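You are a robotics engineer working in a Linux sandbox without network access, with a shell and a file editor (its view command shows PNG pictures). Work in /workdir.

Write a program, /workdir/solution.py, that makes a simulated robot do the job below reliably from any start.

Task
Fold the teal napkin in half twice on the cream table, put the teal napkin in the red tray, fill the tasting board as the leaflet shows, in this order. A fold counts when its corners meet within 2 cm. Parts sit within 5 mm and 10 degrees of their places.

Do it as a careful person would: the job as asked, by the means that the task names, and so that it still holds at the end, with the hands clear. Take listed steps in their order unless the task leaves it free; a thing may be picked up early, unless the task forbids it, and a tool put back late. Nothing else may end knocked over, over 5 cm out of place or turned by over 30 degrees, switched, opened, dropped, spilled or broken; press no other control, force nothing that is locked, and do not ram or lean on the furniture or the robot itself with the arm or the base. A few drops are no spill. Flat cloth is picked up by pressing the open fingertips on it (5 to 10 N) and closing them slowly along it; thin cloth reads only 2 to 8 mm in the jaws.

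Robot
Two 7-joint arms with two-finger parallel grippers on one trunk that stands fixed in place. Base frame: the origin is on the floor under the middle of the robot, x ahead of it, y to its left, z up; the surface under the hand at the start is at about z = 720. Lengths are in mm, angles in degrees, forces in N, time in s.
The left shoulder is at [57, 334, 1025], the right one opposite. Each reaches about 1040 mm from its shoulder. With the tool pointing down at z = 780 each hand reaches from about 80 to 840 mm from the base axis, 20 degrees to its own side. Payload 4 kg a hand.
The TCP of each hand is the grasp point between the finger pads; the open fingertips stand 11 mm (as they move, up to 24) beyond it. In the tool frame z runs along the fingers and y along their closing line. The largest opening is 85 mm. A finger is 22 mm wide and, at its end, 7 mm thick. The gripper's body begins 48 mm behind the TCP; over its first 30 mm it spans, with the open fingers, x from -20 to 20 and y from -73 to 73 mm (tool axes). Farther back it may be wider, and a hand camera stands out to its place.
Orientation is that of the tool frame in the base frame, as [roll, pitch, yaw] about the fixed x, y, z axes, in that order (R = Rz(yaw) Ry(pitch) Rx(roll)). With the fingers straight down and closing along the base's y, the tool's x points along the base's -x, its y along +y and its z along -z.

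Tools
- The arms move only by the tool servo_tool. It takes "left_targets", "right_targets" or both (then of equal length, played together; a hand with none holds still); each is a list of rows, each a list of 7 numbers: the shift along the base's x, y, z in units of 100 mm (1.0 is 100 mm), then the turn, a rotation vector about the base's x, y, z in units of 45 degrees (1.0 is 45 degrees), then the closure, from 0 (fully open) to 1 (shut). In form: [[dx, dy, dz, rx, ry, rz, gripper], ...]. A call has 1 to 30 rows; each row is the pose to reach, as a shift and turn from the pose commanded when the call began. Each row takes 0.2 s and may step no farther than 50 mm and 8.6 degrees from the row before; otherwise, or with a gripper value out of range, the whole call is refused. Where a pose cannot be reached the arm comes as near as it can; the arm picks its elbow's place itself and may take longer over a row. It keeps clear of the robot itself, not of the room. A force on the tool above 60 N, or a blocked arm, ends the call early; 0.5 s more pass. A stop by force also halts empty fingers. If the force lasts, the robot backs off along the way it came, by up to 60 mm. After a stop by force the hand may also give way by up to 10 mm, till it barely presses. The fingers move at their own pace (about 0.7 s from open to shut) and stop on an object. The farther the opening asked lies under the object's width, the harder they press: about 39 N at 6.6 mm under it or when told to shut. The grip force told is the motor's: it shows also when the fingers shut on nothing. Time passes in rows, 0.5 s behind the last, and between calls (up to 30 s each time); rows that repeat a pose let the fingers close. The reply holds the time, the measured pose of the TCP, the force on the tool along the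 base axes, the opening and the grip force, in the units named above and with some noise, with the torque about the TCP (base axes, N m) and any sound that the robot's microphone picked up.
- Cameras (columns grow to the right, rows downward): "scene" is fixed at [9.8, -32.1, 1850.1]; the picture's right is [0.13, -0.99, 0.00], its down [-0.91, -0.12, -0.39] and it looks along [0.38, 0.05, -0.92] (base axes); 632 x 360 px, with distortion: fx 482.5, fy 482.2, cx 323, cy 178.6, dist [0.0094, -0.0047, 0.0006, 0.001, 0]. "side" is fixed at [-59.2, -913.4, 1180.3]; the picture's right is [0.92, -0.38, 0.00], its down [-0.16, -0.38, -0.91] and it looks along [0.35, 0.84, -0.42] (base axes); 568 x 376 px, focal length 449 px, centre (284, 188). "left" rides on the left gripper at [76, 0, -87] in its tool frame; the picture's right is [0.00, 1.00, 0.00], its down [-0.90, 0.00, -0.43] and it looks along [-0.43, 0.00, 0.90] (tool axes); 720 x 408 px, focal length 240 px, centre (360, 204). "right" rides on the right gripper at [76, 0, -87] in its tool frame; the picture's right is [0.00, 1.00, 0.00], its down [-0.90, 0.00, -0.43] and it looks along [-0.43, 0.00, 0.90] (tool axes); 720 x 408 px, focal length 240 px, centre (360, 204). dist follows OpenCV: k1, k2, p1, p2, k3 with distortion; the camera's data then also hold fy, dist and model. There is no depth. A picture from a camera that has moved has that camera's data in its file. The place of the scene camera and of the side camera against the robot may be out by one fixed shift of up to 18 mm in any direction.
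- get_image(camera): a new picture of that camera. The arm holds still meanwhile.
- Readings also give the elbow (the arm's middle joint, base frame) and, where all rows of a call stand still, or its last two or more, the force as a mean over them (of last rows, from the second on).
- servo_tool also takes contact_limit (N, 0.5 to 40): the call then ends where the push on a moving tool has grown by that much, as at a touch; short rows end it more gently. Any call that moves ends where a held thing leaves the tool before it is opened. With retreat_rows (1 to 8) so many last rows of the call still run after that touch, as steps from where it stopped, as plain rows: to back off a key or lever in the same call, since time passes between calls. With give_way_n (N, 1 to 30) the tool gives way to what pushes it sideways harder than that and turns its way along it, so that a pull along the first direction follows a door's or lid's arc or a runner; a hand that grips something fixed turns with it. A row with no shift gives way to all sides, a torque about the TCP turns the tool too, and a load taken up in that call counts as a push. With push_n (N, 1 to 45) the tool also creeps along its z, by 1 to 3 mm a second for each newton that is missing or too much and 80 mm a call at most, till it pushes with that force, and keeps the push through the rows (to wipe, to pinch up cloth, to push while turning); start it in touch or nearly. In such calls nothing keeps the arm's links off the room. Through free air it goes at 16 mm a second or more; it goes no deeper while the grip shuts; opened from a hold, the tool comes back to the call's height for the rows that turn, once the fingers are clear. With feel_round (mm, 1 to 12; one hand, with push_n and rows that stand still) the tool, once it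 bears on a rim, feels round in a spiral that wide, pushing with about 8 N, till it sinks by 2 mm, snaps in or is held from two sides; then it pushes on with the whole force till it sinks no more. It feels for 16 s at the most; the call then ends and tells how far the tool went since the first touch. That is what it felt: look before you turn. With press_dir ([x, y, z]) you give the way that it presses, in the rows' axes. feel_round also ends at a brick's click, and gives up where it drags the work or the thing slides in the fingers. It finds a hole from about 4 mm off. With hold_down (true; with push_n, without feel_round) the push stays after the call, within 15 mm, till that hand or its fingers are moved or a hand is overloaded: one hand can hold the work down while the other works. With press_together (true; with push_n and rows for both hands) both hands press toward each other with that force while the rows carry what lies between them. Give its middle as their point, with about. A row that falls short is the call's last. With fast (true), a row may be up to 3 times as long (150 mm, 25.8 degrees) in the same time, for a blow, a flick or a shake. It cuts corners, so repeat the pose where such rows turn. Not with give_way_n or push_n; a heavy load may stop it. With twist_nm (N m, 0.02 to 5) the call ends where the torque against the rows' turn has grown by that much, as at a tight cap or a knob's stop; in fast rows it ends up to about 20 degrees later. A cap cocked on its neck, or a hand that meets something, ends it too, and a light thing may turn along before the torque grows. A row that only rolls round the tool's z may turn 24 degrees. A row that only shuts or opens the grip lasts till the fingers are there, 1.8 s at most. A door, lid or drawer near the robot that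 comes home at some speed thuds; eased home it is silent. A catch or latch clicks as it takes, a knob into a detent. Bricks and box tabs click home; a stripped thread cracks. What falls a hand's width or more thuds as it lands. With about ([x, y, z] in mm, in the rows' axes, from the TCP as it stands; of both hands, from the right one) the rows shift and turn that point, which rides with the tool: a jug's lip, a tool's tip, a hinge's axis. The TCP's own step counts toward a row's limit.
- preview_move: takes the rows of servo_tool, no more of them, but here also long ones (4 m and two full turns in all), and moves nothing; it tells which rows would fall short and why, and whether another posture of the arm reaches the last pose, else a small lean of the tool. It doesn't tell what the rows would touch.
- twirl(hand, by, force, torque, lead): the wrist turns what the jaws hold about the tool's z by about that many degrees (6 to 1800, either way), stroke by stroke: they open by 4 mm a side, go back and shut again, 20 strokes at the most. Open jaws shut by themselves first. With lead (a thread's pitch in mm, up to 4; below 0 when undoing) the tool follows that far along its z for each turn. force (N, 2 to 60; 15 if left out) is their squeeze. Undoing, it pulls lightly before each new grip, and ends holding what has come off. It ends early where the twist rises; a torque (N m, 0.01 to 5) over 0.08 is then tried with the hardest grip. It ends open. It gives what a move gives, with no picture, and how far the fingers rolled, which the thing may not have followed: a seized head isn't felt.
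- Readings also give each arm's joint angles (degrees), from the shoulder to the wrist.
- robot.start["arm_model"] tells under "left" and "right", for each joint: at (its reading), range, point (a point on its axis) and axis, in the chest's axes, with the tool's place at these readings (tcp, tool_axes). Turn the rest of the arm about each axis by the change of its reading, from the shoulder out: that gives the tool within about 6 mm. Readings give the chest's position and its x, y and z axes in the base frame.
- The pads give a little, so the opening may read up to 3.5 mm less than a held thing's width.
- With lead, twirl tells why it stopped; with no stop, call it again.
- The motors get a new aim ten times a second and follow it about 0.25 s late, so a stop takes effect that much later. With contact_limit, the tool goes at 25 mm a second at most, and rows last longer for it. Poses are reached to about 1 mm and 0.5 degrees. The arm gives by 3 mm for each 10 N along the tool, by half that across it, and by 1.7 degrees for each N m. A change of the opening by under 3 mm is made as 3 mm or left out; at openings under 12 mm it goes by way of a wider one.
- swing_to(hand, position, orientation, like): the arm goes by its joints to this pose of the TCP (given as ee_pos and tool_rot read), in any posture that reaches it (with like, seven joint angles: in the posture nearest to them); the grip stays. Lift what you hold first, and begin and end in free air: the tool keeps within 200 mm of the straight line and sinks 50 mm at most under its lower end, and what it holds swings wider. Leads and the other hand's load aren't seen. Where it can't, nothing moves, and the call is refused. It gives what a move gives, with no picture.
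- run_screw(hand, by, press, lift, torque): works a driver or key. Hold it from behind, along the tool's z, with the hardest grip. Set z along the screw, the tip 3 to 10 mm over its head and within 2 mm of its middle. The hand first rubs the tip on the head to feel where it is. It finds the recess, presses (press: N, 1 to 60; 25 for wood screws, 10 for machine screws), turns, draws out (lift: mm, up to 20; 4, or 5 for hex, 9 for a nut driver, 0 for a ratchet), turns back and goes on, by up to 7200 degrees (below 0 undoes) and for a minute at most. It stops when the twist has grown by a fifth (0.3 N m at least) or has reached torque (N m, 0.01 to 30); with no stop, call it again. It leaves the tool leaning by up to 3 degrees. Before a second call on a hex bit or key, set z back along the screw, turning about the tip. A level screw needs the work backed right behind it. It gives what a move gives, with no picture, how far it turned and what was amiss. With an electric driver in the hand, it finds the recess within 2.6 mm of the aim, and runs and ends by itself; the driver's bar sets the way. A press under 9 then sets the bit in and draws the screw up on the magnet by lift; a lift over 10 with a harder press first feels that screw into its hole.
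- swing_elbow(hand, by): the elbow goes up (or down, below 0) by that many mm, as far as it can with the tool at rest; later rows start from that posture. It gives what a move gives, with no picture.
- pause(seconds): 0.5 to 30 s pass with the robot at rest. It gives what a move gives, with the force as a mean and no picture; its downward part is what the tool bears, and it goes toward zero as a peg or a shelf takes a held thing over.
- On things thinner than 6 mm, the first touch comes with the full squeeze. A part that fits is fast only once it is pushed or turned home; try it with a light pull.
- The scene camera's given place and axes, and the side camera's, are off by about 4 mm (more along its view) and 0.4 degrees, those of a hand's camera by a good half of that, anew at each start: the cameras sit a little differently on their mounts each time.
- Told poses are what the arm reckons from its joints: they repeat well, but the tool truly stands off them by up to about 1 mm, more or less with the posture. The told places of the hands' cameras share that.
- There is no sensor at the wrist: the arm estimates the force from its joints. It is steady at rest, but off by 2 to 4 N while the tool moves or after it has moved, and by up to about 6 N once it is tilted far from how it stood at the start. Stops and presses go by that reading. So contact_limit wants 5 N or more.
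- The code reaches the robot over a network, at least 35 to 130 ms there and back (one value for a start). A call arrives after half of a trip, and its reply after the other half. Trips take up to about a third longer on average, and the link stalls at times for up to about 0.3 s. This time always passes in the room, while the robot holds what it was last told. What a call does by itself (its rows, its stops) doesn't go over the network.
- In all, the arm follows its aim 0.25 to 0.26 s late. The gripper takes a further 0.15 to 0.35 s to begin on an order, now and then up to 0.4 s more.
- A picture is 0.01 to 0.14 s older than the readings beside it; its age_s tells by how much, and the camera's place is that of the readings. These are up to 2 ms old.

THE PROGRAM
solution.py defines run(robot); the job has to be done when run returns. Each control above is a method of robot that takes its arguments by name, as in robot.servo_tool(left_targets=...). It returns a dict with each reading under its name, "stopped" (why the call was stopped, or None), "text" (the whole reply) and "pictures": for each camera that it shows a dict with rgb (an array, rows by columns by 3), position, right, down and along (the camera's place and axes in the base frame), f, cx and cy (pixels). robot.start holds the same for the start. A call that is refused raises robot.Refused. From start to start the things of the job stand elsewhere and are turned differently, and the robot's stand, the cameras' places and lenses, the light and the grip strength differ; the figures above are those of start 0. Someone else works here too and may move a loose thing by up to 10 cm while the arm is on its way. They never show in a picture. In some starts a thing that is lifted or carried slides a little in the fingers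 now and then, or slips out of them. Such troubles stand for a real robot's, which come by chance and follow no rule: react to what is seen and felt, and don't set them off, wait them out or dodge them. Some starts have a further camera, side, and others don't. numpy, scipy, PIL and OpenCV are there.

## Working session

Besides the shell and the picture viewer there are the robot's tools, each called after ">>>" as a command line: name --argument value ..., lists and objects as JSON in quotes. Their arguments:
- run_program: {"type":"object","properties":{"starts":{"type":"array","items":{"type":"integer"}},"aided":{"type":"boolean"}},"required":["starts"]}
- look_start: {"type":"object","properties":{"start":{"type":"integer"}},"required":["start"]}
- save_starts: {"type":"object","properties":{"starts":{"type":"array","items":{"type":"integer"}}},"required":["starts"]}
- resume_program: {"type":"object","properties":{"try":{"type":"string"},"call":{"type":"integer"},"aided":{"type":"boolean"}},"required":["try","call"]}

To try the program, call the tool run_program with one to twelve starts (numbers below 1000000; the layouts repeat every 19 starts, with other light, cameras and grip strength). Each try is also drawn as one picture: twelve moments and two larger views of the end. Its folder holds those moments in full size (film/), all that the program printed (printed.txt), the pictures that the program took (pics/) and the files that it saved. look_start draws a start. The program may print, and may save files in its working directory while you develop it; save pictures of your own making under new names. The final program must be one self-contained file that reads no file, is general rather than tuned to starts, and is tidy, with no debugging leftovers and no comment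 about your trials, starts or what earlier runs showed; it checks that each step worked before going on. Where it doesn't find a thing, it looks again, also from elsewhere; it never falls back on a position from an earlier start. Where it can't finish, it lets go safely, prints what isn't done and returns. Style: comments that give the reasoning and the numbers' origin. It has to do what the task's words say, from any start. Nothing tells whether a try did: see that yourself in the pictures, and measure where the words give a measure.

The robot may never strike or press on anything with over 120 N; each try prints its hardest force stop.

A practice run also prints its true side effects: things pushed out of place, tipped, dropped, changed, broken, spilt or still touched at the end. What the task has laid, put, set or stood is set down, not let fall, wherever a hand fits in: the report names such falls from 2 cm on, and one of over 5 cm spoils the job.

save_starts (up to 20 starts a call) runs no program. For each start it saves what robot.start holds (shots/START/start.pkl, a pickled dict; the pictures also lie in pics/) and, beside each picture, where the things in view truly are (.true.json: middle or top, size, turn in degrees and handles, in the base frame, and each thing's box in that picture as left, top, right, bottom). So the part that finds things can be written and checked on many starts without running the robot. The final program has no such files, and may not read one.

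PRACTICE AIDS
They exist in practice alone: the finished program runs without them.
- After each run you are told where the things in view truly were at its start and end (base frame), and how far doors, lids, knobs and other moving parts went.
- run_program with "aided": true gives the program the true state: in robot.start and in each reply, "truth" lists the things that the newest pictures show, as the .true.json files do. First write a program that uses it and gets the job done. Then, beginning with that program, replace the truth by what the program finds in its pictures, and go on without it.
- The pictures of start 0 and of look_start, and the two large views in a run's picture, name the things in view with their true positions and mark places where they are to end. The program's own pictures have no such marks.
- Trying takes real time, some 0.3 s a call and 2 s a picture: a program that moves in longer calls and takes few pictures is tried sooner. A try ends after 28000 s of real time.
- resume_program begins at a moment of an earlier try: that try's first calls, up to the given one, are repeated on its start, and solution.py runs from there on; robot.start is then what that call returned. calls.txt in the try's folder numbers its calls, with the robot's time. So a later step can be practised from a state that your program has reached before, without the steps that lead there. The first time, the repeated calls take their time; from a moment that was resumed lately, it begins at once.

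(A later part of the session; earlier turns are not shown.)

```bash
cd /workdir && for r in 043 045 046 057; do echo "#### $r"; python3 fs.py $r | cut -c1-330; done; ls -d src_*; ls runs/061_start57/pics | head -40
```

```text
#### 043
0
#### 045
38
39 
  F291 P1.9/39|1.9/39 hang 20,33z11/5/0/1 drag 8,13 
    look 8,13[158x322]t15 crea 8,13 look 8,12[159x316]t14 P4.9/5|3.2/39 A4.1/10|3.2/39 A2.7/39|3.2/39 pinc 8,8L238/246 hang 68z0/16/12/6 drag 21 look 21[162x162]t29 
    look 21[163x162]t29 look 21[161x162]t28 p1.9 spin 22 draw 23 look 25[164x161]t38
40
41 
  F423 P2.0/25|2.0/27 hang 21,25z0/3/3/7 drag 3,4 
    TEXT 461.8 ['left hand out of reach, approached as far as th SETBACK the arm fell short of its aim TEXT 462.6 ['left hand out of reach, approached as far as th SETBACK the arm fell short of its aim TEXT 463.4 ['left hand out of reach, approached as far as th SETBACK the arm fell short of its aim TEXT 464.2 ['left hand out of
42
43 
  F257 P2.0/37|2.0/37 hang 25,32z11/11/0/5 drag 8,8 
    TEXT 294.0 ['left hand out of reach, approached as far as th SETBACK the arm fell short of its aim TEXT 299.5 ['right hand out of reach, approached as far as t SETBACK the arm fell short of its aim TEXT 300.2 ['right hand out of reach, approached as far as t SETBACK the arm fell short of its aim TEXT 301.0 ['right hand out o
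44 
  F249 P2.0/38|2.0/38 hang 17,20z12/8/0/1 drag 4,9 
    TEXT 287.5 ['left hand out of reach, approached as far as th SETBACK the arm fell short of its aim TEXT 292.7 ['right hand out of reach, approached as far as t SETBACK the arm fell short of its aim TEXT 293.5 ['right hand out of reach, approached as far as t SETBACK the arm fell short of its aim TEXT 294.3 ['right hand out o
46
47 
  F260 P2.0/26|2.0/26 hang 18,25z9/8/0/6 drag 4,9 
    look 4,9[315x160]t8 crea 4,9 look 4,9[159x314]t9 P3.1/20|12.5/16 A3.1/19|2.7/26 pinc 10,15L242/265 hang 39z23/22/0/2 drag 30 TEXT 371.6 ['left hand out of reach, approached as far as th SETBACK the arm fell short of its aim TEXT 372.4 ['left hand out of reach, approached as far as th SETBACK the arm fell short of its aim TEX
50
52 
  F253 P2.0/34|2.0/34 hang 16,28z0/7/5/1 
    TEXT 289.6 ['left hand out of reach, approached as far as th SETBACK the arm fell short of its aim TEXT 296.9 ['left hand out of reach, approached as far as th SETBACK the arm fell short of its aim TEXT 297.6 ['left hand out of reach, approached as far as th SETBACK the arm fell short of its aim TEXT 298.4 ['left hand out of
55 
  F326 P2.1/39|2.1/39 hang 18,18z3/4/2/0 drag 4,4 
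    look 4,4[159x320]t10 crea 4,4 look 4,4[159x318]t9 P2.1/30|3.1/40 P8.1/7|3.1/40 A2.3/39|3.1/40 pinc 2,2L243/242 hang 12z5/10/9/0 drag 11 look 12[161x162]t15 
    look 12[161x161]t15 look 11[161x161]t15 p2.9 spin 10 draw 7 look 7[165x153]t30
#### 046
57 
  F246 P6.0/3|5.2/3 A2.4/6|2.4/5 A2.0/21|2.0/22 U2.0/22|2.0/22 hang 10,14z6/8/2/0 2.0/22|2.0/22 drag 7,9 
    look 7,9[313x157]t10 crea 7,9 look 6,8[156x312]t9 P3.2/20|3.6/4 A3.2/19|2.8/22 pinc 5,11L248/257 U3.2/20|2.8/21 hang 39z20/28/20/0 3.2/20|2.8/22 drag 33 look 32[159x171]t21 look 32[172x155]t21 
    look 32[172x156]t21 look 33[157x174]t21 A85.2/0|3.6/3 A85.2/0|2.0/21 p2.0 spin 35 draw 37 look 35[156x174]t27
58 
  F257 P2.0/36|2.0/36 U2.0/36|2.0/37 hang 10,20z8/7/0/5 2.0/37|2.0/36 drag 4,10 
    look 4,10[161x314]t11 crea 4,10 look 4,11[161x315]t12 P2.4/36|2.7/36 pinc 5,12L245/250 U2.4/36|2.7/36 hang 32z17/22/17/0 2.4/36|2.7/36 drag 27 look 27[160x168]t18 look 27[160x170]t18 
    look 27[159x169]t18 look 28[159x171]t18 p1.7 spin 30 draw 29 look 26[161x173]t25
59 
  F248 P2.1/35|6.3/4 A2.1/35|4.4/6 A2.1/35|2.1/12 U2.1/35|2.1/12 hang 12,16z3/8/0/5 2.1/34|2.1/12 drag 5,11 
    look 5,11[161x318]t11 crea 5,12 look 5,12[160x316]t12 P2.7/27|2.7/26 pinc 7,10L244/241 U2.7/27|2.7/26 hang 37z2/6/2/0 2.7/27|2.7/26 drag 14 look 14[160x164]t12 look 14[161x161]t13 
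    look 14[160x163]t13 look 14[160x161]t13 A85.3/0|2.1/20 p2.1 spin 16 draw 28 look 21[160x164]t31
60
61 
  F362 P1.9/22|5.3/2 A1.9/21|2.5/4 A1.9/22|1.9/22 U1.9/22|1.9/21 hang 10,23z2/0/3/17 1.9/22|1.9/22 drag 6,10 
    look 7,11[314x160]t14 crea 7,11 look 7,10[159x311]t12 P2.8/20|6.5/4 A2.8/20|5.3/4 A2.8/20|5.9/2 A2.8/19|4.3/6 pinc 6,9L254/253 U2.8/19|3.7/5 hang 22z0/7/5/14 2.8/20|3.7/4 drag 11 look 12[156x165]t29 look 12[156x163]t20 
    look 12[157x163]t20 look 12[164x158]t20 A84.9/0|2.5/5 A84.9/0|1.9/22 p1.9 spin 21 draw 27 look 22[164x155]t25
62 
  F233 P2.0/27|2.0/30 U2.0/27|2.0/30 hang 7,16z8/6/0/1 2.0/28|2.0/30 drag 2,8 
    look 2,8[312x156]t9 crea 2,8 look 2,9[156x312]t9 P3.6/7|3.2/19 A2.8/30|3.2/18 pinc 5,9L243/253 U2.8/30|3.2/18 hang 29z16/23/17/0 2.8/30|3.2/18 drag 27 look 27[158x166]t25 look 27[156x166]t20 
    look 27[166x155]t20 look 27[157x167]t20 A85.2/0|7.6/11 A85.2/0|3.2/30 p2.8 spin 27 draw 22 look 22[154x163]t25
63
65
66 
  F362 P4.3/4|2.0/38 A2.9/9|2.0/36 A2.3/37|2.0/37 U2.3/37|2.0/37 hang 13,43z2/0/18/16 2.0/37|2.0/36 drag 7,11 
    look 7,10[316x156]t38 crea 7,10 look 6,10[157x312]t19 P8.4/17|3.2/37 A2.9/15|3.2/37 pinc 6,6L234/236 U2.9/15|3.2/37 hang 20z0/0/7/1 2.9/14|3.2/37 drag 10 look 11[159x159]t25 look 22[161x160]t31 
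    look 22[161x160]t31 look 23[162x161]t31 p1.7 spin 33 draw 37 look 32[164x156]t27
69
71 
  F382 P2.1/41|2.1/41 U2.1/41|2.1/41 hang 18,30z10/3/0/12 2.1/40|2.1/41 drag 6,8 
    look 6,8[316x159]t10 crea 6,8 look 8,8[159x316]t10 P2.3/30|2.7/40 pinc 4,10L246/242 U2.3/30|2.7/41 hang 44z32/0/32/37 2.3/30|2.3/41 drag 44 look 43[159x183]t28 look 43[158x184]t27 
    look 43[183x159]t27 look 44[184x160]t27 A84.8/0|2.7/14 p2.7 spin 45 draw 52 look 54[191x160]t26
74 
  F409 P2.0/40|2.0/40 U2.0/41|2.0/40 hang 11,21z4/9/7/0 2.0/40|2.0/39 drag 4,8 
    look 4,8[315x158]t9 crea 4,8 look 5,8[158x313]t9 P10.0/40|2.9/40 A10.8/39|2.9/40 A10.4/37|2.9/40 A8.8/34|2.9/39 pinc 7,7L241/247 U8.1/32|2.9/40 hang 38z25/32/22/0 8.1/31|2.9/40 drag 30 look 30[170x170]t17 look 31[171x170]t16 
    look 31[170x170]t16 look 31[171x172]t17 p1.6 spin 39 draw 43 look 36[174x171]t21
#### 057
76
77 
  F295 P2.0/44|2.0/44 U2.0/44|2.0/44 hang 12,15z7/8/0/6 2.0/44|2.0/44 drag 5,8 
    look 5,9[158x318]t9 crea 5,9 look 4,9[158x316]t9 P2.9/43|66.4/0 stag 4,8 P2.9/44|7.3/4 A2.9/44|3.5/44 pinc 8,14L229/240 U2.9/44|3.5/44 hang 27z2/11/0/3 2.9/44|3.5/44 drag 9 look 9[160x159]t13 
    look 9[160x159]t13 look 9[159x160]t13 p2.4 spin 12 draw 16 look 16[158x159]t25
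78 
  F348 P2.1/37|3.2/5 A2.1/36|2.1/18 U2.1/37|2.1/18 hang 5,18z0/9/9/4 2.1/37|2.1/18 drag 2,4 
    look 2,4[315x159]t7 crea 2,4 look 2,4[160x314]t7 P2.3/37|66.0/0 stag 1,4 P2.3/36|2.8/37 pinc 5,10L244/255 U2.3/37|2.8/37 hang 32z17/24/17/0 2.3/37|2.8/37 drag 19 look 19[171x160]t33 
    look 19[169x160]t33 look 19[160x170]t21 A85.1/0|2.8/10 A85.1/0|2.3/37 p2.3 spin 21 draw 30 look 30[163x176]t23
79
80 
  F235 P2.0/28|3.2/4 A2.0/28|2.0/20 U2.0/28|2.0/20 hang 18,28z0/7/6/0 2.0/28|2.0/20 drag 4,6 
    look 5,6[317x159]t8 crea 5,6 look 5,6[159x316]t8 P4.4/28|66.0/0 A4.4/28|66.0/0 A4.8/28|66.0/0 A4.8/28|66.0/0 stag 4,5 P4.8/28|3.6/28 pinc 2,4L245/247 U4.8/27|3.6/28 hang 30z0/3/14/4 4.8/28|3.6/28 drag 9 look 9[156x161]t25 
    look 9[155x161]t25 look 9[159x158]t25 A85.2/0|3.2/13 p2.9 spin 11 draw 25 look 25[163x163]t33
81
82 
  F329 P4.1/2|4.9/4 A2.4/6|3.5/5 A1.9/22|1.9/22 U1.9/22|1.9/22 hang 10,20z7/8/0/2 1.9/22|1.9/22 drag 3,9 
    look 3,9[320x159]t8 crea 3,9 look 3,9[159x318]t8 P3.2/21|65.9/0 stag 4,11 P3.2/22|3.5/8 A3.2/22|3.2/21 pinc 7,11L246/257 U3.2/22|3.2/22 hang 27z17/26/0/14 2.7/22|3.2/22 drag 25 look 25[160x171]t24 
    look 25[160x170]t24 look 25[173x162]t22 A85.3/0|4.1/5 A85.3/0|2.7/21 p2.7 spin 21 draw 23 look 22[166x162]t25
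83 
  F266 P2.0/31|2.0/32 U2.0/32|2.0/31 hang 12,23z10/10/0/5 2.0/32|2.0/32 drag 6,12 
    look 6,11[158x316]t11 crea 6,12 look 6,12[158x315]t12 P7.2/4|66.1/0 A4.0/4|66.1/0 A2.9/32|66.1/0 stag 7,11 P2.9/32|12.1/27 A2.9/32|12.4/29 A2.9/31|3.6/4 A2.9/32|3.2/7 pinc 8,10L244/254 U2.9/32|3.2/7 hang 34z22/28/0/22 2.9/31|3.2/8 drag 27 look 26[160x174]t18 
    look 26[173x160]t18 look 27[160x174]t18 p2.3 spin 25 draw 26 look 26[164x168]t28
84
85 
  F275 P2.1/33|2.1/33 U2.1/33|2.1/32 hang 21,21z7/8/0/0 2.1/33|2.1/33 drag 4,13 
    look 4,13[317x159]t12 crea 4,13 look 4,12[158x316]t12 P2.9/34|66.3/0 stag 5,12 P2.9/33|5.1/7 A2.9/33|3.6/33 pinc 2,11L238/244 U2.9/33|3.6/32 hang 31z3/8/2/0 2.9/32|3.6/32 drag 7 look 7[161x162]t10 
    look 7[160x162]t10 look 7[162x159]t10 p2.5 spin 14 draw 17 look 17[162x162]t28
86 
  F324 P1.9/27|1.9/26 U1.9/26|1.9/26 hang 13,23z1/0/7/9 1.9/27|1.9/26 drag 6,16 
    look 6,16[321x160]t12 crea 6,16 look 6,17[159x320]t12 P2.9/23|66.4/0 stag 6,16 P2.9/23|7.2/5 A2.9/23|4.0/7 A2.9/23|3.5/10 A2.9/23|3.2/20 pinc 5,38L261/221 U2.9/24|3.2/20 hang 41z0/8/14/31 2.9/23|3.2/20 drag 32 look 32[161x171]t19 
    look 32[161x170]t19 look 33[161x172]t19 A84.8/0|10.9/23 A84.8/0|10.9/27 A84.8/0|9.9/27 p2.4 spin 32 draw 30 look 30[160x167]t25
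87 
  F230 P4.5/2|2.1/23 A2.4/5|2.1/23 A2.4/8|2.1/23 A2.1/22|2.1/22 U2.1/22|2.1/23 hang 17,24z8/10/0/5 2.1/21|2.1/23 drag 5,10 
    look 5,10[161x319]t11 crea 5,10 look 4,11[160x317]t12 P11.7/22|66.3/0 A11.1/23|66.3/0 A11.7/23|66.3/0 A10.8/23|66.3/0 stag 5,10 P10.5/23|9.9/23 A10.5/22|9.6/22 A10.5/23|9.6/22 A10.5/23|3.9/6 pinc 5,9L243/247 U10.5/23|3.6/5 hang 32z5/11/2/0 2.4/23|3.6/6 drag 21 look 21[166x166]t21 
    look 21[165x165]t21 look 21[168x166]t20 p2.1 spin 26 draw 39 look 39[158x181]t37 GIVEUP putting the napkin in the tray: the napkin lies on th
src_043
src_045
src_056
src_061
173_scene.json
173_scene.png
175_right.json
175_right.png
186_right.json
186_right.png
190_right.json
190_right.png
192_right.json
192_right.png
195_right.json
195_right.png
197_right.json
197_right.png
200_right.json
200_right.png
202_right.json
202_right.png
205_right.json
205_right.png
213_right.json
213_right.png
214_scene.json
214_scene.png
```

```bash
cd /workdir && cat crop.py mont.py pk.py; cat runs/058_start57/log.txt | cut -c1-200 | head -30; ls runs/058_start57/pics/*.png; cat runs/058_start57/variant.txt; grep -n "tent" -A12 src_061/f_napkin.py | sed -n 1,10p; grep -n "def second_fold" -A48 src_061/f_napkin.py
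```

```text
import sys,cv2,mont
cols,w,x0,y0,x1,y1=map(int,sys.argv[1:7]); ims=[]
for f in sys.argv[7:]:
    im=cv2.imread(f)[y0:y1,x0:x1]; im=cv2.resize(im,(w,int(w*(y1-y0)/(x1-x0))),interpolation=cv2.INTER_CUBIC)
    cv2.putText(im,f.split('/')[-3].split('start')[-1]+':'+f.split('/')[-1][:-4],(4,14),0,0.45,(0,0,255),1); ims.append(im)
mont.mont(ims,'/workdir/view/m.png',cols,w)
import sys,cv2,numpy as np,glob
def mont(files,out,cols=2,w=640):
    ims=[]
    for f in files:
        im=cv2.imread(f) if isinstance(f,str) else f
        im=cv2.resize(im,(w,int(im.shape[0]*w/im.shape[1])),interpolation=cv2.INTER_AREA)
        if isinstance(f,str): cv2.putText(im,f.split('/')[-1][:-4],(4,14),0,0.45,(0,0,255),1)
        ims.append(im)
    h=max(i.shape[0] for i in ims)
    ims=[np.pad(i,((0,h-i.shape[0]),(0,0),(0,0))) for i in ims]
    while len(ims)%cols: ims.append(ims[0]*0)
    cv2.imwrite(out,np.vstack([np.hstack(ims[k:k+cols]) for k in range(0,len(ims),cols)]))
if __name__=='__main__':
    mont(sys.argv[3:],'/workdir/view/m.png',int(sys.argv[1]),int(sys.argv[2]))
"""pictures of logged tags: pk.py RUN TAG[,TAG] [-n LAST] starts... -> prints files"""
import sys,re,glob
def files(run,s,tags):
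    d=f'runs/{run}_start{s}'; calls=[l.split() for l in open(d+'/calls.txt')]
    pics=[f for f in sorted(glob.glob(d+'/pics/*.png'),key=lambda f:int(f.split('/')[-1].split('_')[0])) if '/000_' not in f]
    gi=[c for c in calls if c[-1]=='get_image']; off=len(gi)-len(pics); out=[]
    for l in open(d+'/log.txt'):
        m=re.match(r'\s*([\d.]+) (?:#\d+ )?(\w+)',l)
        if m and m[2] in tags:
            cand=[i for i,c in enumerate(gi) if float(c[1])<float(m[1])+0.8]
            out.append(pics[cand[-1]-off])
    return out
if __name__=='__main__':
    a=sys.argv[3:]; n=None
    if '-n' in a: i=a.index('-n'); n=int(a[i+1]); del a[i:i+2]
    for s in a:
        f=files(sys.argv[1],s,sys.argv[2].split(','))
        print(*(f[-n:] if n else f))
VARIANT /workdir/q/01.py fold_tray(n,tent=[(25,0),(40,0),(40,15),(55,15),(55,0)],by='corner')
spot [ 450. -155.]
FLAT 0
322.3 #3 look [[601, -238, 728], [293, -224, 729], [293, -228, 724], [605, -240, 721]] d 308 6 312 8 x 308 313 top 729.0 open 0.51
    area 0.50 True [156.7 312. ] [([301.0, -71.0], 90, [153.0, 309.0], 2), ([296.0, -225.0], 91, [306.0, 153.0], 1), ([603.0, -237.0], 93, [152.0, 306.0], 2), ([612.0, -83.0], 88, [310.0, 152.0], 2)]
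  pinched l 3.2/17 r 66.4/0
350.3 #13 stage [[595, -208, 727], [305, -196, 729], [304, -200, 724], [600, -209, 721]] d 290 6 296 8 x 291 295 top 769.0 open 0.44
351.5 #15 stage [[589, -204, 727], [311, -191, 729], [310, -195, 724], [593, -205, 721]] d 278 6 283 7 x 279 282 top 790.0 open 0.41
352.7 #17 stage [[588, -203, 727], [314, -191, 728], [313, -194, 724], [593, -204, 721]] d 274 5 280 8 x 275 279 top 794.0 open 0.4
353.7 #19 stage [[580, -200, 727], [324, -188, 728], [322, -192, 724], [585, -201, 721]] d 256 6 263 8 x 258 261 top 808.0 open 0.37
354.8 #21 stage [[580, -200, 727], [324, -188, 728], [323, -192, 724], [584, -201, 721]] d 256 6 261 7 x 257 260 top 806.0 open 0.38
  pinched l 3.2/18 r 6.8/4
    wad l 3.2/18 r 6.8/4
    again l 3.2/17 r 3.6/21
369.9 #26 pinched [[554, -223, 726], [358, -197, 727], [354, -199, 722], [557, -224, 721]] d 198 7 205 6 x 201 201 top 772.0 open 0.3
  lifted l 3.2/18 r 3.6/22
376.3 #29 hang [[199, -242, 797], [154, -248, 836], [166, -253, 816], [178, -238, 790]] d 60 24 32 22 x 40 53 top 935.0 open 0.09
   l 3.2/17 r 3.6/21
379.7 #31 dipped [[171, -240, 646], [122, -221, 741], [155, -256, 666], [163, -242, 640]] d 109 89 31 10 x 30 111 top 785.0 open 0.09
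385.3 #33 dragged [[391, -248, 721], [420, -248, 731], [382, -252, 729], [381, -245, 724]] d 31 38 9 11 x 13 40 top 778.0 open 0.21
404.9 #41 look [[390, -248, 721], [413, -248, 736], [380, -252, 729], [379, -245, 723]] d 27 34 9 12 x 13 37 top 746.0 open 0.26
    area 0.25 True [158.9 159.5] [([361.0, -96.0], 93, [154.0, 149.0], 1), ([381.0, -249.0], 95, [58.0, 154.0], 1), ([537.0, -228.0], 97, [146.0, 24.0], 4), ([512.0, -81.0], 96, [149.0, 144.0], 2)]
423.7 #50 look [[629, -176, 721], [605, -174, 736], [638, -173, 729], [638, -180, 723]] d 28 34 9 10 x 12 36 top 746.0 open 0.26
    area 0.25 True [159.5 156.1] [([479.0, -186.0], 96, [147.0, 29.0], 3), ([495.0, -334.0], 92, [149.0, 146.0], 3), ([648.0, -327.0], 91, [153.0, 149.0], 2), ([638.0, -173.0], 88, [157.0, 153.0], 2)]
423.7 #50 staged [[629, -176, 721], [605, -174, 736], [638, -173, 729], [638, -180, 723]] d 28 34 9 10 x 12 36 top 746.0 open 0.26
  turn 177 left 3 [ 3. -2.]
  pinch right [ 506.1 -320.5  743.9] -222 [1. 1.] op 41.0 w 2.0 21.8
438.4 #56 spine [[621, -193, 721], [597, -191, 736], [630, -191, 729], [630, -198, 723]] d 28 34 9 10 x 12 36 top 746.0 open 0.23
442.2 #58 half [[524, -327, 721], [508, -328, 734], [534, -331, 725], [533, -333, 721]] d 21 28 5 11 x 11 29 top 768.0 open 0.24
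444.6 #60 drawn [[464, -412, 725], [445, -415, 731], [472, -418, 733], [472, -419, 729]] d 20 27 4 11 x 13 27 top 750.0 open 0.25
runs/058_start57/pics/173_scene.png
runs/058_start57/pics/175_right.png
runs/058_start57/pics/186_right.png
runs/058_start57/pics/188_right.png
runs/058_start57/pics/190_right.png
runs/058_start57/pics/192_right.png
runs/058_start57/pics/194_right.png
runs/058_start57/pics/200_right.png
runs/058_start57/pics/203_right.png
runs/058_start57/pics/205_right.png
runs/058_start57/pics/208_right.png
runs/058_start57/pics/216_right.png
runs/058_start57/pics/226_right.png
runs/058_start57/pics/233_right.png
runs/058_start57/pics/235_right.png
runs/058_start57/pics/237_right.png
runs/058_start57/pics/241_right.png
runs/058_start57/pics/242_scene.png
a,job,n=resume(robot,'046',57)
fold_tray(n,tent=[(25,0),(40,0),(40,15),(55,15),(55,0)],by='corner')
68:    def tent(self, tail):
69-        """Trails the napkin from the right hand's corner and from the tail; it falls into two flaps, each with a corner.
70-
71-        Held by a hem of the tail, the flaps are unequal, and the larger one's corner stands out as a single layer.
72-        But a sharp tail is folded along its diagonal, with its two hems on each other, and is held by its tip.
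73-        """
74-        if 65 < tail.angle < 115 and max(tail.lengths) > 75:
75-            (span, skew), flap = self.take_hem(tail), 0.78 * SIDE
76-        else:
77-            self.take_corner("left", tail, HEAP_CORNER)
334:    def second_fold(self):
335-        box, outline = self.oblong()
336-        box.yaw = wrap(box.yaw, 180)
337-        near, far = (getattr(outline.corner_near(p, 35), "p", p) for p in box.corners()[:2])
338-        way, grips = unit(far - near), {}
339-        across = perp(way)
340-        for hand, side, depth, lean in (("right", -1, *dbg.var('R', (17, 0))), ("left", 1, *dbg.var('L', (21, 21)))):
341-            # The hands are 12 cm apart, so their cameras face outwards and one has to lean away. That is the one on the
342-            # first fold: on the loose hems, the lower layer would slide into the gap under a leaning fingertip.
343-            # It takes 66 mm between the fingers for the lower layer to rise into the ridge too.
344-            place = outline.edge_towards((near + far) / 2 + SIDE / 4 * across, side * across) - side * depth * across
345-            pose = Pose(at(place, TABLE + 11 * np.sin(np.radians(lean))), bearing(way) + side * 270, -lean * side * across, dbg.var('op', 66.0))
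346-            grips[hand] = pose.but(p=pose.p - tip_reach(pose.opening) * pose.axes[:, 2])
347-            self.job.travel(hand, grips[hand].shifted(at(100 * side * across, 150)))
348-            self.job.go({hand: grips[hand].shifted(40 * UP)})
349-        # Left to itself, the lower layer rucks up beside a finger and stays partly outside the grip.
350-        # So the left hand, where the layers are one, first lifts both into a tent for the right hand to shut on.
351-        self.pinch_layers({"left": grips["left"]}, 2)
352-        taken, tips = self.arms.pose("left"), self.tips("left")
353-        for lift, roll in dbg.var('tent', [(40, 0)]):
354-            raised = taken.but(lean=taken.lean - roll * across)
355-            self.carry({"left": raised.but(p=tips + lift * UP - TIP * raised.axes[:, 2])}, step=8)
356-            dbg.truth('stage', 'right')  #D
357-        if dbg.var('air', 0):
358-            for k, (out, opening) in enumerate(dbg.var('bites', [(0, 66), (40, 50)])):
359-                pose = grips["right"].shifted(at(-out * across, dbg.var('air', 0)))
360-                way = [pose.but(opening=o, p=pose.p - (tip_reach(o) - tip_reach(pose.opening)) * pose.axes[:, 2]) for o in np.linspace(opening, 0, 7)]
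361-                if k:
362-                    now = self.arms.pose("right").but(opening=opening).shifted(4 * UP)
363-                    self.job.go({"right": [now] * 3 + [now.shifted(10 * UP), way[0].shifted(12 * UP)]}, step=15)
364-                    dbg.truth('stage', 'right')  #D
365-                self.job.go({"right": way[0]}, step=15)
366-                self.job.go({"right": way}, rest=2)
367-                dbg.log('  pinched', dbg.ws())  #D
368-                dbg.truth('stage', 'right')  #D
369-            self.carry({"left": taken.shifted(dbg.var('air', 0) * UP)}, step=8)
370-        else:
371-            self.pinch_layers({"right": grips["right"]}, 2)
372-            self.carry({"left": taken}, step=8)
373-        self.fold(66.0, dbg.var('stretch', 6.5), max(self.room.near_edge + 191, 480))
374-        self.spine = heading(0)
375-
376-    def fold_twice(self):
377-        def action():
378-            corners = self.spread()
379-            dbg.log('FLAT', self.arms.reply['clock'], dbg.now())  #D
380-            self.first_fold(corners)
381-            self.turn_lengthwise()
382-            self.second_fold()
```

```bash
cd /workdir && p=runs/058_start57/pics; q=runs/061_start57/pics; python3 crop.py 3 520 180 60 540 300 $p/186_right.png $p/188_right.png $p/192_right.png $p/194_right.png $p/200_right.png $q/190_right.png $q/192_right.png $q/195_right.png $q/197_right.png; cat runs/061_start57/log.txt | cut -c1-160 | sed -n 5,20p
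```

```text
    area 0.50 True [156.7 312. ] [([301.0, -71.0], 90, [153.0, 309.0], 2), ([296.0, -225.0], 91, [306.0, 153.0], 1), ([603.0, -237.0], 93, [152.0, 306.0], 2), (
  pinched l 3.2/19 r 66.4/0
350.1 #13 stage [[597, -205, 727], [303, -195, 729], [302, -199, 724], [601, -205, 721]] d 294 6 299 7 x 295 298 top 769.0 open 0.44
  pinched l 3.2/19 r 2.8/16
363.9 #16 stage [[577, -217, 727], [321, -206, 728], [317, -208, 724], [582, -217, 721]] d 256 6 265 8 x 260 261 top 769.0 open 0.4
365.9 #18 stage [[578, -217, 727], [320, -205, 729], [316, -208, 724], [582, -217, 721]] d 258 7 266 7 x 262 262 top 769.0 open 0.4
  pinched l 3.2/19 r 4.0/18
370.0 #21 stage [[572, -226, 727], [326, -214, 730], [322, -217, 724], [576, -226, 721]] d 246 8 254 7 x 250 250 top 769.0 open 0.39
371.0 #23 pinched [[572, -235, 727], [325, -219, 729], [321, -222, 724], [576, -235, 721]] d 248 7 255 7 x 251 252 top 760.0 open 0.4
  lifted l 3.2/19 r 4.0/19
377.5 #26 hang [[197, -234, 775], [164, -234, 782], [172, -235, 771], [185, -235, 770]] d 34 14 13 13 x 25 24 top 925.0 open 0.07
   l 3.2/19 r 4.0/18
381.0 #28 dipped [[180, -233, 624], [147, -234, 629], [154, -235, 618], [168, -234, 617]] d 33 13 14 14 x 27 24 top 773.0 open 0.06
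386.4 #30 dragged [[363, -237, 721], [360, -235, 731], [357, -238, 727], [358, -235, 725]] d 11 6 4 7 x 9 6 top 766.0 open 0.23
405.5 #38 look [[363, -237, 721], [362, -235, 731], [357, -237, 728], [358, -235, 725]] d 10 6 4 7 x 9 7 top 731.0 open 0.27
    area 0.25 True [156.1 158.1] [([359.0, -80.0], 90, [154.0, 149.0], 2), ([358.0, -236.0], 89, [154.0, 153.0], 2), ([515.0, -238.0], 87, [152.0, 154.0], 3), (
```

View /workdir/view/m.png

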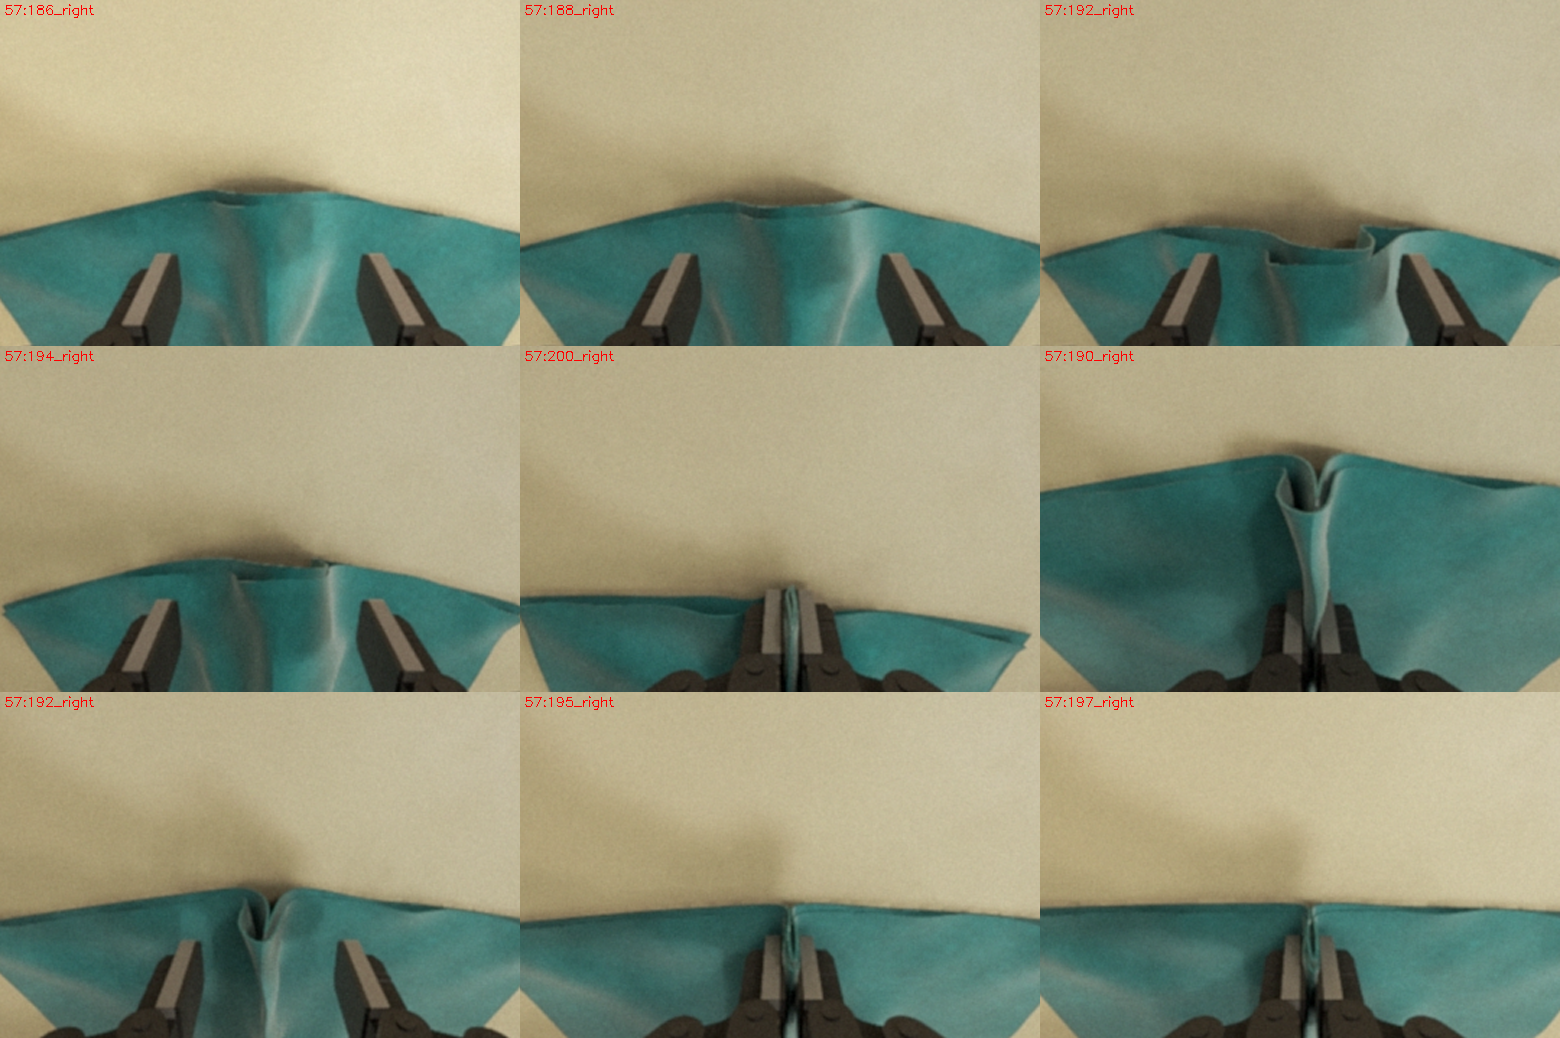

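```bash
cd /workdir && cat runs/059_start57/log.txt | cut -c1-150 | sed -n 6,22p; cat runs/060_start57/log.txt | cut -c1-150 | sed -n 6,14p; ls runs/059_start57/pics/*.png runs/060_start57/pics/*.png | tr '\n' ' '; python3 crop.py 4 400 180 40 540 320 $(python3 pk.py 059 pinched,dragged,look 57 | cut -d' ' -f2-4) $(python3 pk.py 060 stage 57 | cut -d' ' -f2-) $(python3 pk.py 063 pinched -n 1 89 90 92 94 95 97)
```

```text
  pinched l 3.2/19 r 66.4/0
348.3 #13 stage [[597, -205, 727], [303, -195, 729], [302, -199, 724], [601, -205, 721]] d 294 6 299 7 x 295 298 top 769.0 open 0.44
  pinched l 3.2/18 r 2.8/11
372.5 #17 pinched [[573, -226, 727], [320, -210, 728], [317, -213, 724], [578, -227, 721]] d 254 6 261 8 x 256 259 top 759.0 open 0.4
  lifted l 3.2/19 r 2.8/10
378.9 #20 hang [[194, -206, 766], [165, -203, 771], [173, -212, 762], [183, -205, 760]] d 30 15 12 13 x 22 21 top 926.0 open 0.08
   l 3.2/19 r 2.8/10
382.3 #22 dipped [[195, -182, 668], [161, -178, 683], [191, -193, 664], [195, -178, 669]] d 37 39 16 4 x 12 37 top 776.0 open 0.12
387.7 #24 dragged [[362, -204, 720], [354, -223, 723], [353, -231, 723], [355, -202, 722]] d 21 8 29 8 x 29 21 top 768.0 open 0.22
406.5 #32 look [[362, -204, 720], [354, -223, 723], [353, -231, 723], [354, -202, 722]] d 21 8 29 8 x 29 21 top 747.0 open 0.24
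    area 0.24 True [156.1 156.9] [([357.0, -85.0], 92, [83.0, 144.0], 1), ([354.0, -227.0], 88, [153.0, 128.0], 2), ([510.0, -235.0], 86, [151.0, 152.
424.8 #41 look [[623, -193, 721], [628, -169, 725], [627, -163, 724], [631, -195, 722]] d 25 6 32 8 x 30 26 top 744.0 open 0.25
    area 0.24 True [155.8 159.4] [([512.0, -341.0], 96, [49.0, 144.0], 2), ([652.0, -314.0], 87, [151.0, 54.0], 3), ([627.0, -164.0], 88, [149.0, 149.
424.8 #41 staged [[623, -193, 721], [628, -169, 725], [627, -163, 724], [631, -195, 722]] d 25 6 32 8 x 30 26 top 744.0 open 0.25
  turn -173 left -4 [ 2. -1.]
  pinch right [ 518.6 -323.7  744.5] -215 [1. 2.] op 41.0 w 2.0 21.6
437.1 #47 spine [[617, -206, 721], [620, -186, 725], [620, -179, 723], [625, -208, 722]] d 21 7 29 8 x 27 23 top 743.0 open 0.23
  pinched l 3.2/19 r 66.4/0
350.1 #13 stage [[597, -205, 727], [303, -195, 729], [302, -198, 724], [601, -206, 721]] d 294 6 299 7 x 295 298 top 769.0 open 0.44
363.3 #16 stage [[585, -209, 727], [313, -200, 728], [310, -202, 724], [590, -210, 721]] d 272 5 280 8 x 275 277 top 768.0 open 0.41
365.4 #18 stage [[575, -250, 726], [314, -211, 729], [311, -211, 723], [583, -229, 721]] d 264 7 273 23 x 267 270 top 768.0 open 0.41
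  pinched l 3.2/19 r 3.2/11
368.0 #21 pinched [[570, -263, 726], [324, -235, 729], [321, -235, 724], [578, -241, 721]] d 248 6 257 24 x 251 254 top 754.0 open 0.41
  lifted l 2.8/18 r 2.8/22
374.4 #24 hang [[207, -259, 780], [169, -234, 777], [177, -238, 768], [189, -238, 767]] d 46 13 12 31 x 39 23 top 922.0 open 0.07
   l 2.8/19 r 2.8/22
runs/059_start57/pics/173_scene.png runs/059_start57/pics/175_right.png runs/059_start57/pics/186_right.png runs/059_start57/pics/191_right.png runs/059_start57/pics/194_right.png runs/059_start57/pics/196_right.png runs/059_start57/pics/198_right.png runs/059_start57/pics/207_right.png runs/059_start57/pics/217_right.png runs/059_start57/pics/223_right.png runs/059_start57/pics/226_right.png runs/059_start57/pics/228_right.png runs/059_start57/pics/232_right.png runs/059_start57/pics/233_scene.png runs/060_start57/pics/173_scene.png runs/060_start57/pics/175_right.png runs/060_start57/pics/186_right.png runs/060_start57/pics/190_right.png runs/060_start57/pics/192_right.png runs/060_start57/pics/195_right.png runs/060_start57/pics/198_right.png runs/060_start57/pics/200_right.png runs/060_start57/pics/203_right.png runs/060_start57/pics/211_right.png runs/060_start57/pics/212_scene.png 
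```

View /workdir/view/m.png

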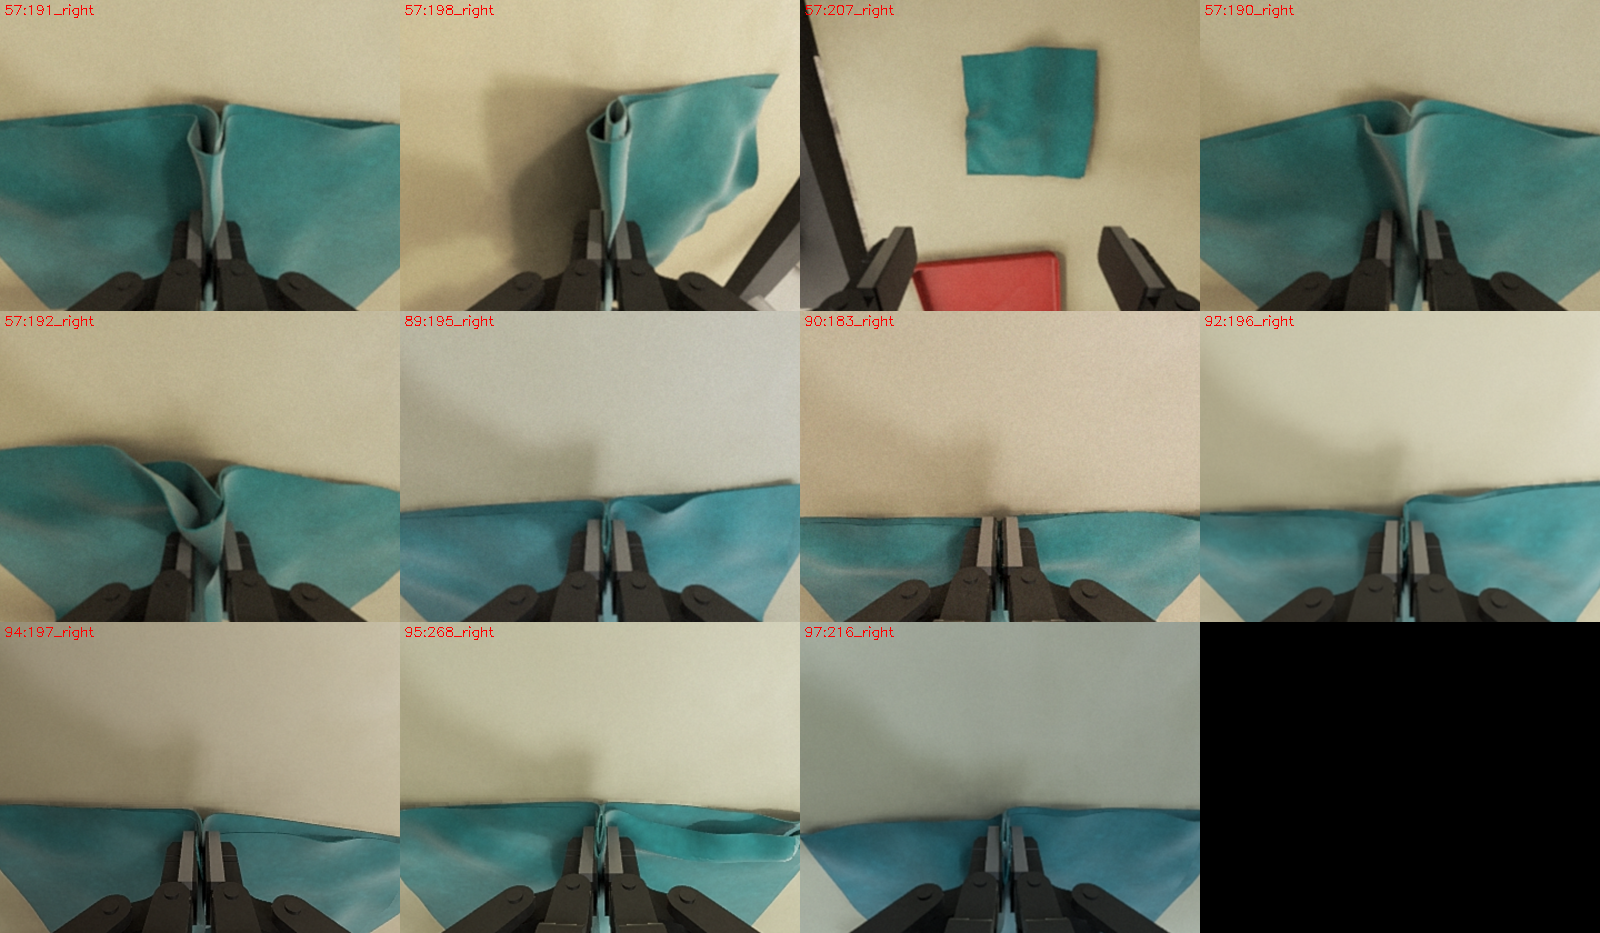

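```bash
cd /workdir && grep -n "def second_fold" -A26 src_056/f_napkin.py; ls runs/057_start78; cat ed.py; cat m1.py | head -60; grep -h "stage\|pinched \[" runs/057_start{77,78,82,83,85,86}/log.txt | cut -c1-140
```

```text
314:    def second_fold(self):
315-        box, outline = self.oblong(yaw=-180)
316-        loop = box.centre + (box.size[1] / 2 - 9) * box.axes[1] * np.sign(box.axes[1][0])
317-        self.crease(loop - box.axes[0] * SIDE / 2, loop + box.axes[0] * SIDE / 2)
318-        dbg.truth('creased', 'scene')  #D
319-        # The hands can only work side by side, so the long way must lie along x; the first fold's loop goes to the left.
320-        self.slide(box, self.spot.centre, wrap(-box.yaw, 180) % 180)
321-        box, outline = self.oblong()
322-        box.yaw = wrap(box.yaw, 180)
323-        near, far = (getattr(outline.corner_near(p, 35), "p", p) for p in box.corners()[:2])
324-        way, grips = unit(far - near), {}
325-        across = perp(way)
326-        for hand, side, depth, lean in (("right", -1, *dbg.var('R', (17, 0))), ("left", 1, *dbg.var('L', (21, 21)))):
327-            # The hands are 12 cm apart, so their cameras face outwards and one has to lean away. That is the one on the
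328-            # first fold: on the loose hems, the lower layer would slide into the gap under a leaning fingertip.
329-            # It takes 66 mm between the fingers for the lower layer to rise into the ridge too.
330-            place = outline.edge_towards((near + far) / 2 + SIDE / 4 * across, side * across) - side * depth * across
331-            pose = Pose(at(place, TABLE + 11 * np.sin(np.radians(lean))), bearing(way) + side * 270, -lean * side * across, dbg.var('op', 66.0))
332-            grips[hand] = pose.but(p=pose.p - tip_reach(pose.opening) * pose.axes[:, 2])
333-            self.job.travel(hand, grips[hand].shifted(at(100 * side * across, 150)))
334-            self.job.go({hand: grips[hand].shifted(40 * UP)})
335-        self.fold(grips, 2, 6.5, max(self.room.near_edge + 191, 480))
336-        self.spine = heading(0)
337-
338-    def fold_twice(self):
339-        def action():
340-            corners = self.square_up(self.spread())
calls.txt
film
film.png
log.txt
pics
printed.txt
solution.py
def sub(f,a,b,n=1):
    s=open(f).read(); assert a in s,(f,a); open(f,'w').write(s.replace(a,b) if n==0 else s.replace(a,b,n))
def between(f,start,end,new):
    s=open(f).read(); i=s.index(start); j=s.index(end,i) if end else len(s); open(f,'w').write(s[:i]+new+s[j:])
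import sys,os; sys.path.insert(0,'/workdir'); os.makedirs('/tmp/mk_start0',exist_ok=True); os.chdir('/tmp/mk_start0')
import numpy as np, solution as S, mock, ds
O=dict(ni=S.Napkin.__init__,ji=S.Job.__init__,sl=S.Napkin.slide,ff=S.Parts.find_foot,lo=S.Parts.lower,gr=S.Parts.grasp,it=S.Napkin.iron)
for K in map(int,sys.argv[1:]):
    k=K%19; S.start_no=lambda:K; T=ds.full(k)
    print('start',K); open('log.txt','w'); S.dbg.a=None; m=mock.Mock(k); st={}; m.start['truth']=T
    def ini(s,job,t,c): O['ni'](s,job,t,c); st['n']=s
    def ji(s,a,r): O['ji'](s,a,r); st['room']=m.room=r
    S.Napkin.__init__=ini; S.Job.__init__=ji
    def match(views,name,centre,reach,yaw=0,turn=0,slots=None,allowed=None):
        if name in st['room'].things: return st['room'].things[name],1
        t=ds.named(T,S.dbg.NAMES.get(name,name+' taster')); size,h,r=S.SHAPES[name]
        if not t: return S.Box(st['room'].table.place((194,400)),0,size,h,r),1
        return S.Box(ds.pos(t[0]),S.wrap(t[0]['yaw'],90),size,h,r),1
    S.match=match; S.View.hole=lambda s,mouth,r,w=6:mouth; S.dbg.contrast=0; S.View.peg_end=lambda s,foot,r:foot; S.dbg.band=0; S.rate=lambda *a:np.ones(1); S.LAYER=0.5
    def grasp(s,pose,foot,w,*r): m.part=w; O['gr'](s,pose,foot,w,*r)
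    def lower(s,mouth,turn,depth,f=7): return O['lo'](s,mouth,turn,min(depth,12),f)
    S.Parts.grasp=grasp; S.Parts.lower=lower
    heap=ds.pos(ds.named(T,'teal napkin')[0])[:2]+np.array([[0,110],[60,20],[50,-70],[-60,-80],[-70,30]])
    def render(fs):
        n=st.get('n')
        if n is None or n.spot is None: return heap
        sp=n.spot
        if 'first_fold' in fs or 'turn_lengthwise' in fs: st['tr']=st['room'].things['tray'].centre.round()
        if 'fan_out' in fs: st['p']=n.tips('right')[:2]+np.array([[0,0],[70,210],[80,320],[0,400],[-85,315],[-70,190]] if K>=3800 else [[0,0],[-80,200],[-80,260],[(90,-70)[K%2],405],[70,150]] if K%2==0 else [[0,0],[-70,150],[-70,405],[80,260],[80,200]])
        elif 'tent' in fs and 'look_left' in fs:
            h=n.tips('right')[:2]; st['p']=h+np.array([[0,0],[-234,200],[-40,430],[0,390]])@sp.axes; st['flat']=1
        elif 'take_corner' in fs: pass
        elif 'square_up' in fs or 'first_fold' in fs: st['p']=sp.corners()
        elif 'spread' in fs: st['p']=sp.corners()+[[6,6],[0,0],[-6,-6],[0,0]] if st.get('flat') else st.get('p',heap)
        elif ('second_fold' in fs or 'turn_lengthwise' in fs) and 'fold' not in fs:
            st['p']=S.Box(n.centre,sp.yaw,(146,315),0).corners() if not st.get('slid') else S.Box(n.centre,0,(315,146),0).corners()
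        elif n.spine is not None and 'into_tray' in fs and 'folded' in fs and st.get('ironed'): st['p']=S.Box(n.centre,S.bearing(n.spine),(150,150),0).corners()
        elif n.spine is not None: st['p']=S.Box(n.centre,S.bearing(n.spine),(150,150),0).corners()
        return st.get('p',heap)
    def slide(s,*a): O['sl'](s,*a); st['slid']=1
    S.Napkin.slide=slide; m.render=render
    S.run(m)
    t=st['room'].things['tray']; n=st['n']; print('   edge',round(st['room'].near_edge),'tray',t.centre.round(),round(t.yaw),'cleared',st.get('tr'))
    print('  ',[l.strip()[:90] for l in open('log.txt') if l.startswith(('spot','SETB','GIVE'))])
310.6 #140 pinched [[398, -327, 723], [400, -12, 721], [675, -7, 721], [671, -320, 728]] d 315 275 313 273 x 423 410 top 738.0 open 0.89
385.8 #175 stage [[668, -228, 728], [376, -211, 722], [372, -213, 722], [664, -227, 721]] d 293 4 292 8 x 296 288 top 769.0 open 0.44
401.3 #180 pinched [[643, -254, 728], [414, -244, 722], [400, -243, 721], [640, -251, 721]] d 229 14 240 8 x 243 226 top 756.0 open 0.39
457.4 #207 staged [[457, -367, 721], [461, -371, 728], [456, -368, 729], [461, -364, 726]] d 9 6 7 7 x 8 7 top 733.0 open 0.27
372.6 #161 pinched [[656, 99, 721], [381, 77, 721], [417, -232, 726], [670, -215, 721]] d 276 311 254 314 x 408 411 top 742.0 open 0.85
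449.1 #196 stage [[368, -106, 721], [371, -103, 722], [672, -131, 727], [672, -132, 726]] d 4 302 1 305 x 305 302 top 747.0 open 0.45
456.8 #200 pinched [[394, -137, 721], [397, -133, 722], [640, -154, 725], [649, -149, 727]] d 5 244 10 255 x 247 253 top 752.0 open 0.4
512.3 #227 staged [[549, -116, 724], [554, -116, 726], [547, -122, 721], [550, -103, 721]] d 5 10 19 13 x 7 14 top 741.0 open 0.27
358.4 #157 pinched [[329, -189, 726], [318, 122, 721], [593, 131, 724], [600, -177, 729]] d 311 275 308 271 x 415 411 top 737.0 open 0.89
435.3 #192 stage [[599, -62, 730], [302, -60, 721], [299, -58, 721], [599, -69, 721]] d 297 4 300 11 x 300 297 top 759.0 open 0.44
445.3 #197 pinched [[572, -93, 727], [326, -87, 721], [317, -81, 721], [574, -96, 721]] d 246 11 257 7 x 255 248 top 749.0 open 0.41
501.7 #224 staged [[565, -67, 721], [567, -62, 724], [577, -45, 725], [564, -61, 723]] d 6 20 21 6 x 25 3 top 742.0 open 0.26
279.8 #125 pinched [[331, -310, 729], [321, 3, 721], [594, 20, 721], [599, -291, 730]] d 313 274 311 269 x 422 405 top 736.0 open 0.89
369.5 #162 stage [[593, -200, 731], [297, -172, 722], [291, -175, 721], [590, -203, 721]] d 297 7 300 11 x 303 295 top 764.0 open 0.44
392.0 #169 pinched [[565, -228, 729], [322, -204, 722], [312, -205, 722], [565, -227, 721]] d 244 10 254 8 x 254 244 top 754.0 open 0.4
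446.9 #196 staged [[272, -405, 721], [273, -397, 725], [259, -382, 726], [275, -404, 726]] d 9 21 27 6 x 27 7 top 738.0 open 0.27
289.5 #127 pinched [[393, -236, 728], [364, 75, 721], [642, 98, 723], [664, -217, 727]] d 312 279 316 272 x 417 419 top 743.0 open 0.88
365.0 #162 stage [[663, -123, 732], [373, -116, 725], [371, -117, 721], [668, -126, 721]] d 290 5 297 12 x 292 295 top 769.0 open 0.44
379.3 #167 pinched [[639, -150, 731], [401, -146, 722], [399, -146, 721], [643, -153, 721]] d 238 2 244 11 x 240 242 top 755.0 open 0.38
436.9 #194 staged [[672, -124, 721], [673, -123, 728], [674, -120, 727], [672, -121, 727]] d 7 3 2 7 x 7 2 top 730.0 open 0.27
340.6 #151 pinched [[677, -9, 722], [675, -324, 721], [404, -331, 724], [409, -27, 730]] d 315 271 304 269 x 422 399 top 747.0 open 0.86
415.7 #186 stage [[369, -218, 721], [665, -230, 721], [665, -226, 726], [380, -217, 732]] d 296 6 285 16 x 296 286 top 759.0 open 0.44
442.5 #193 pinched [[382, -232, 723], [642, -253, 721], [639, -251, 725], [418, -241, 732]] d 261 5 221 38 x 258 225 top 751.0 open 0.4
496.7 #220 staged [[495, -523, 727], [508, -536, 722], [513, -534, 721], [525, -534, 733]] d 19 5 17 33 x 22 20 top 739.0 open 0.26
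```

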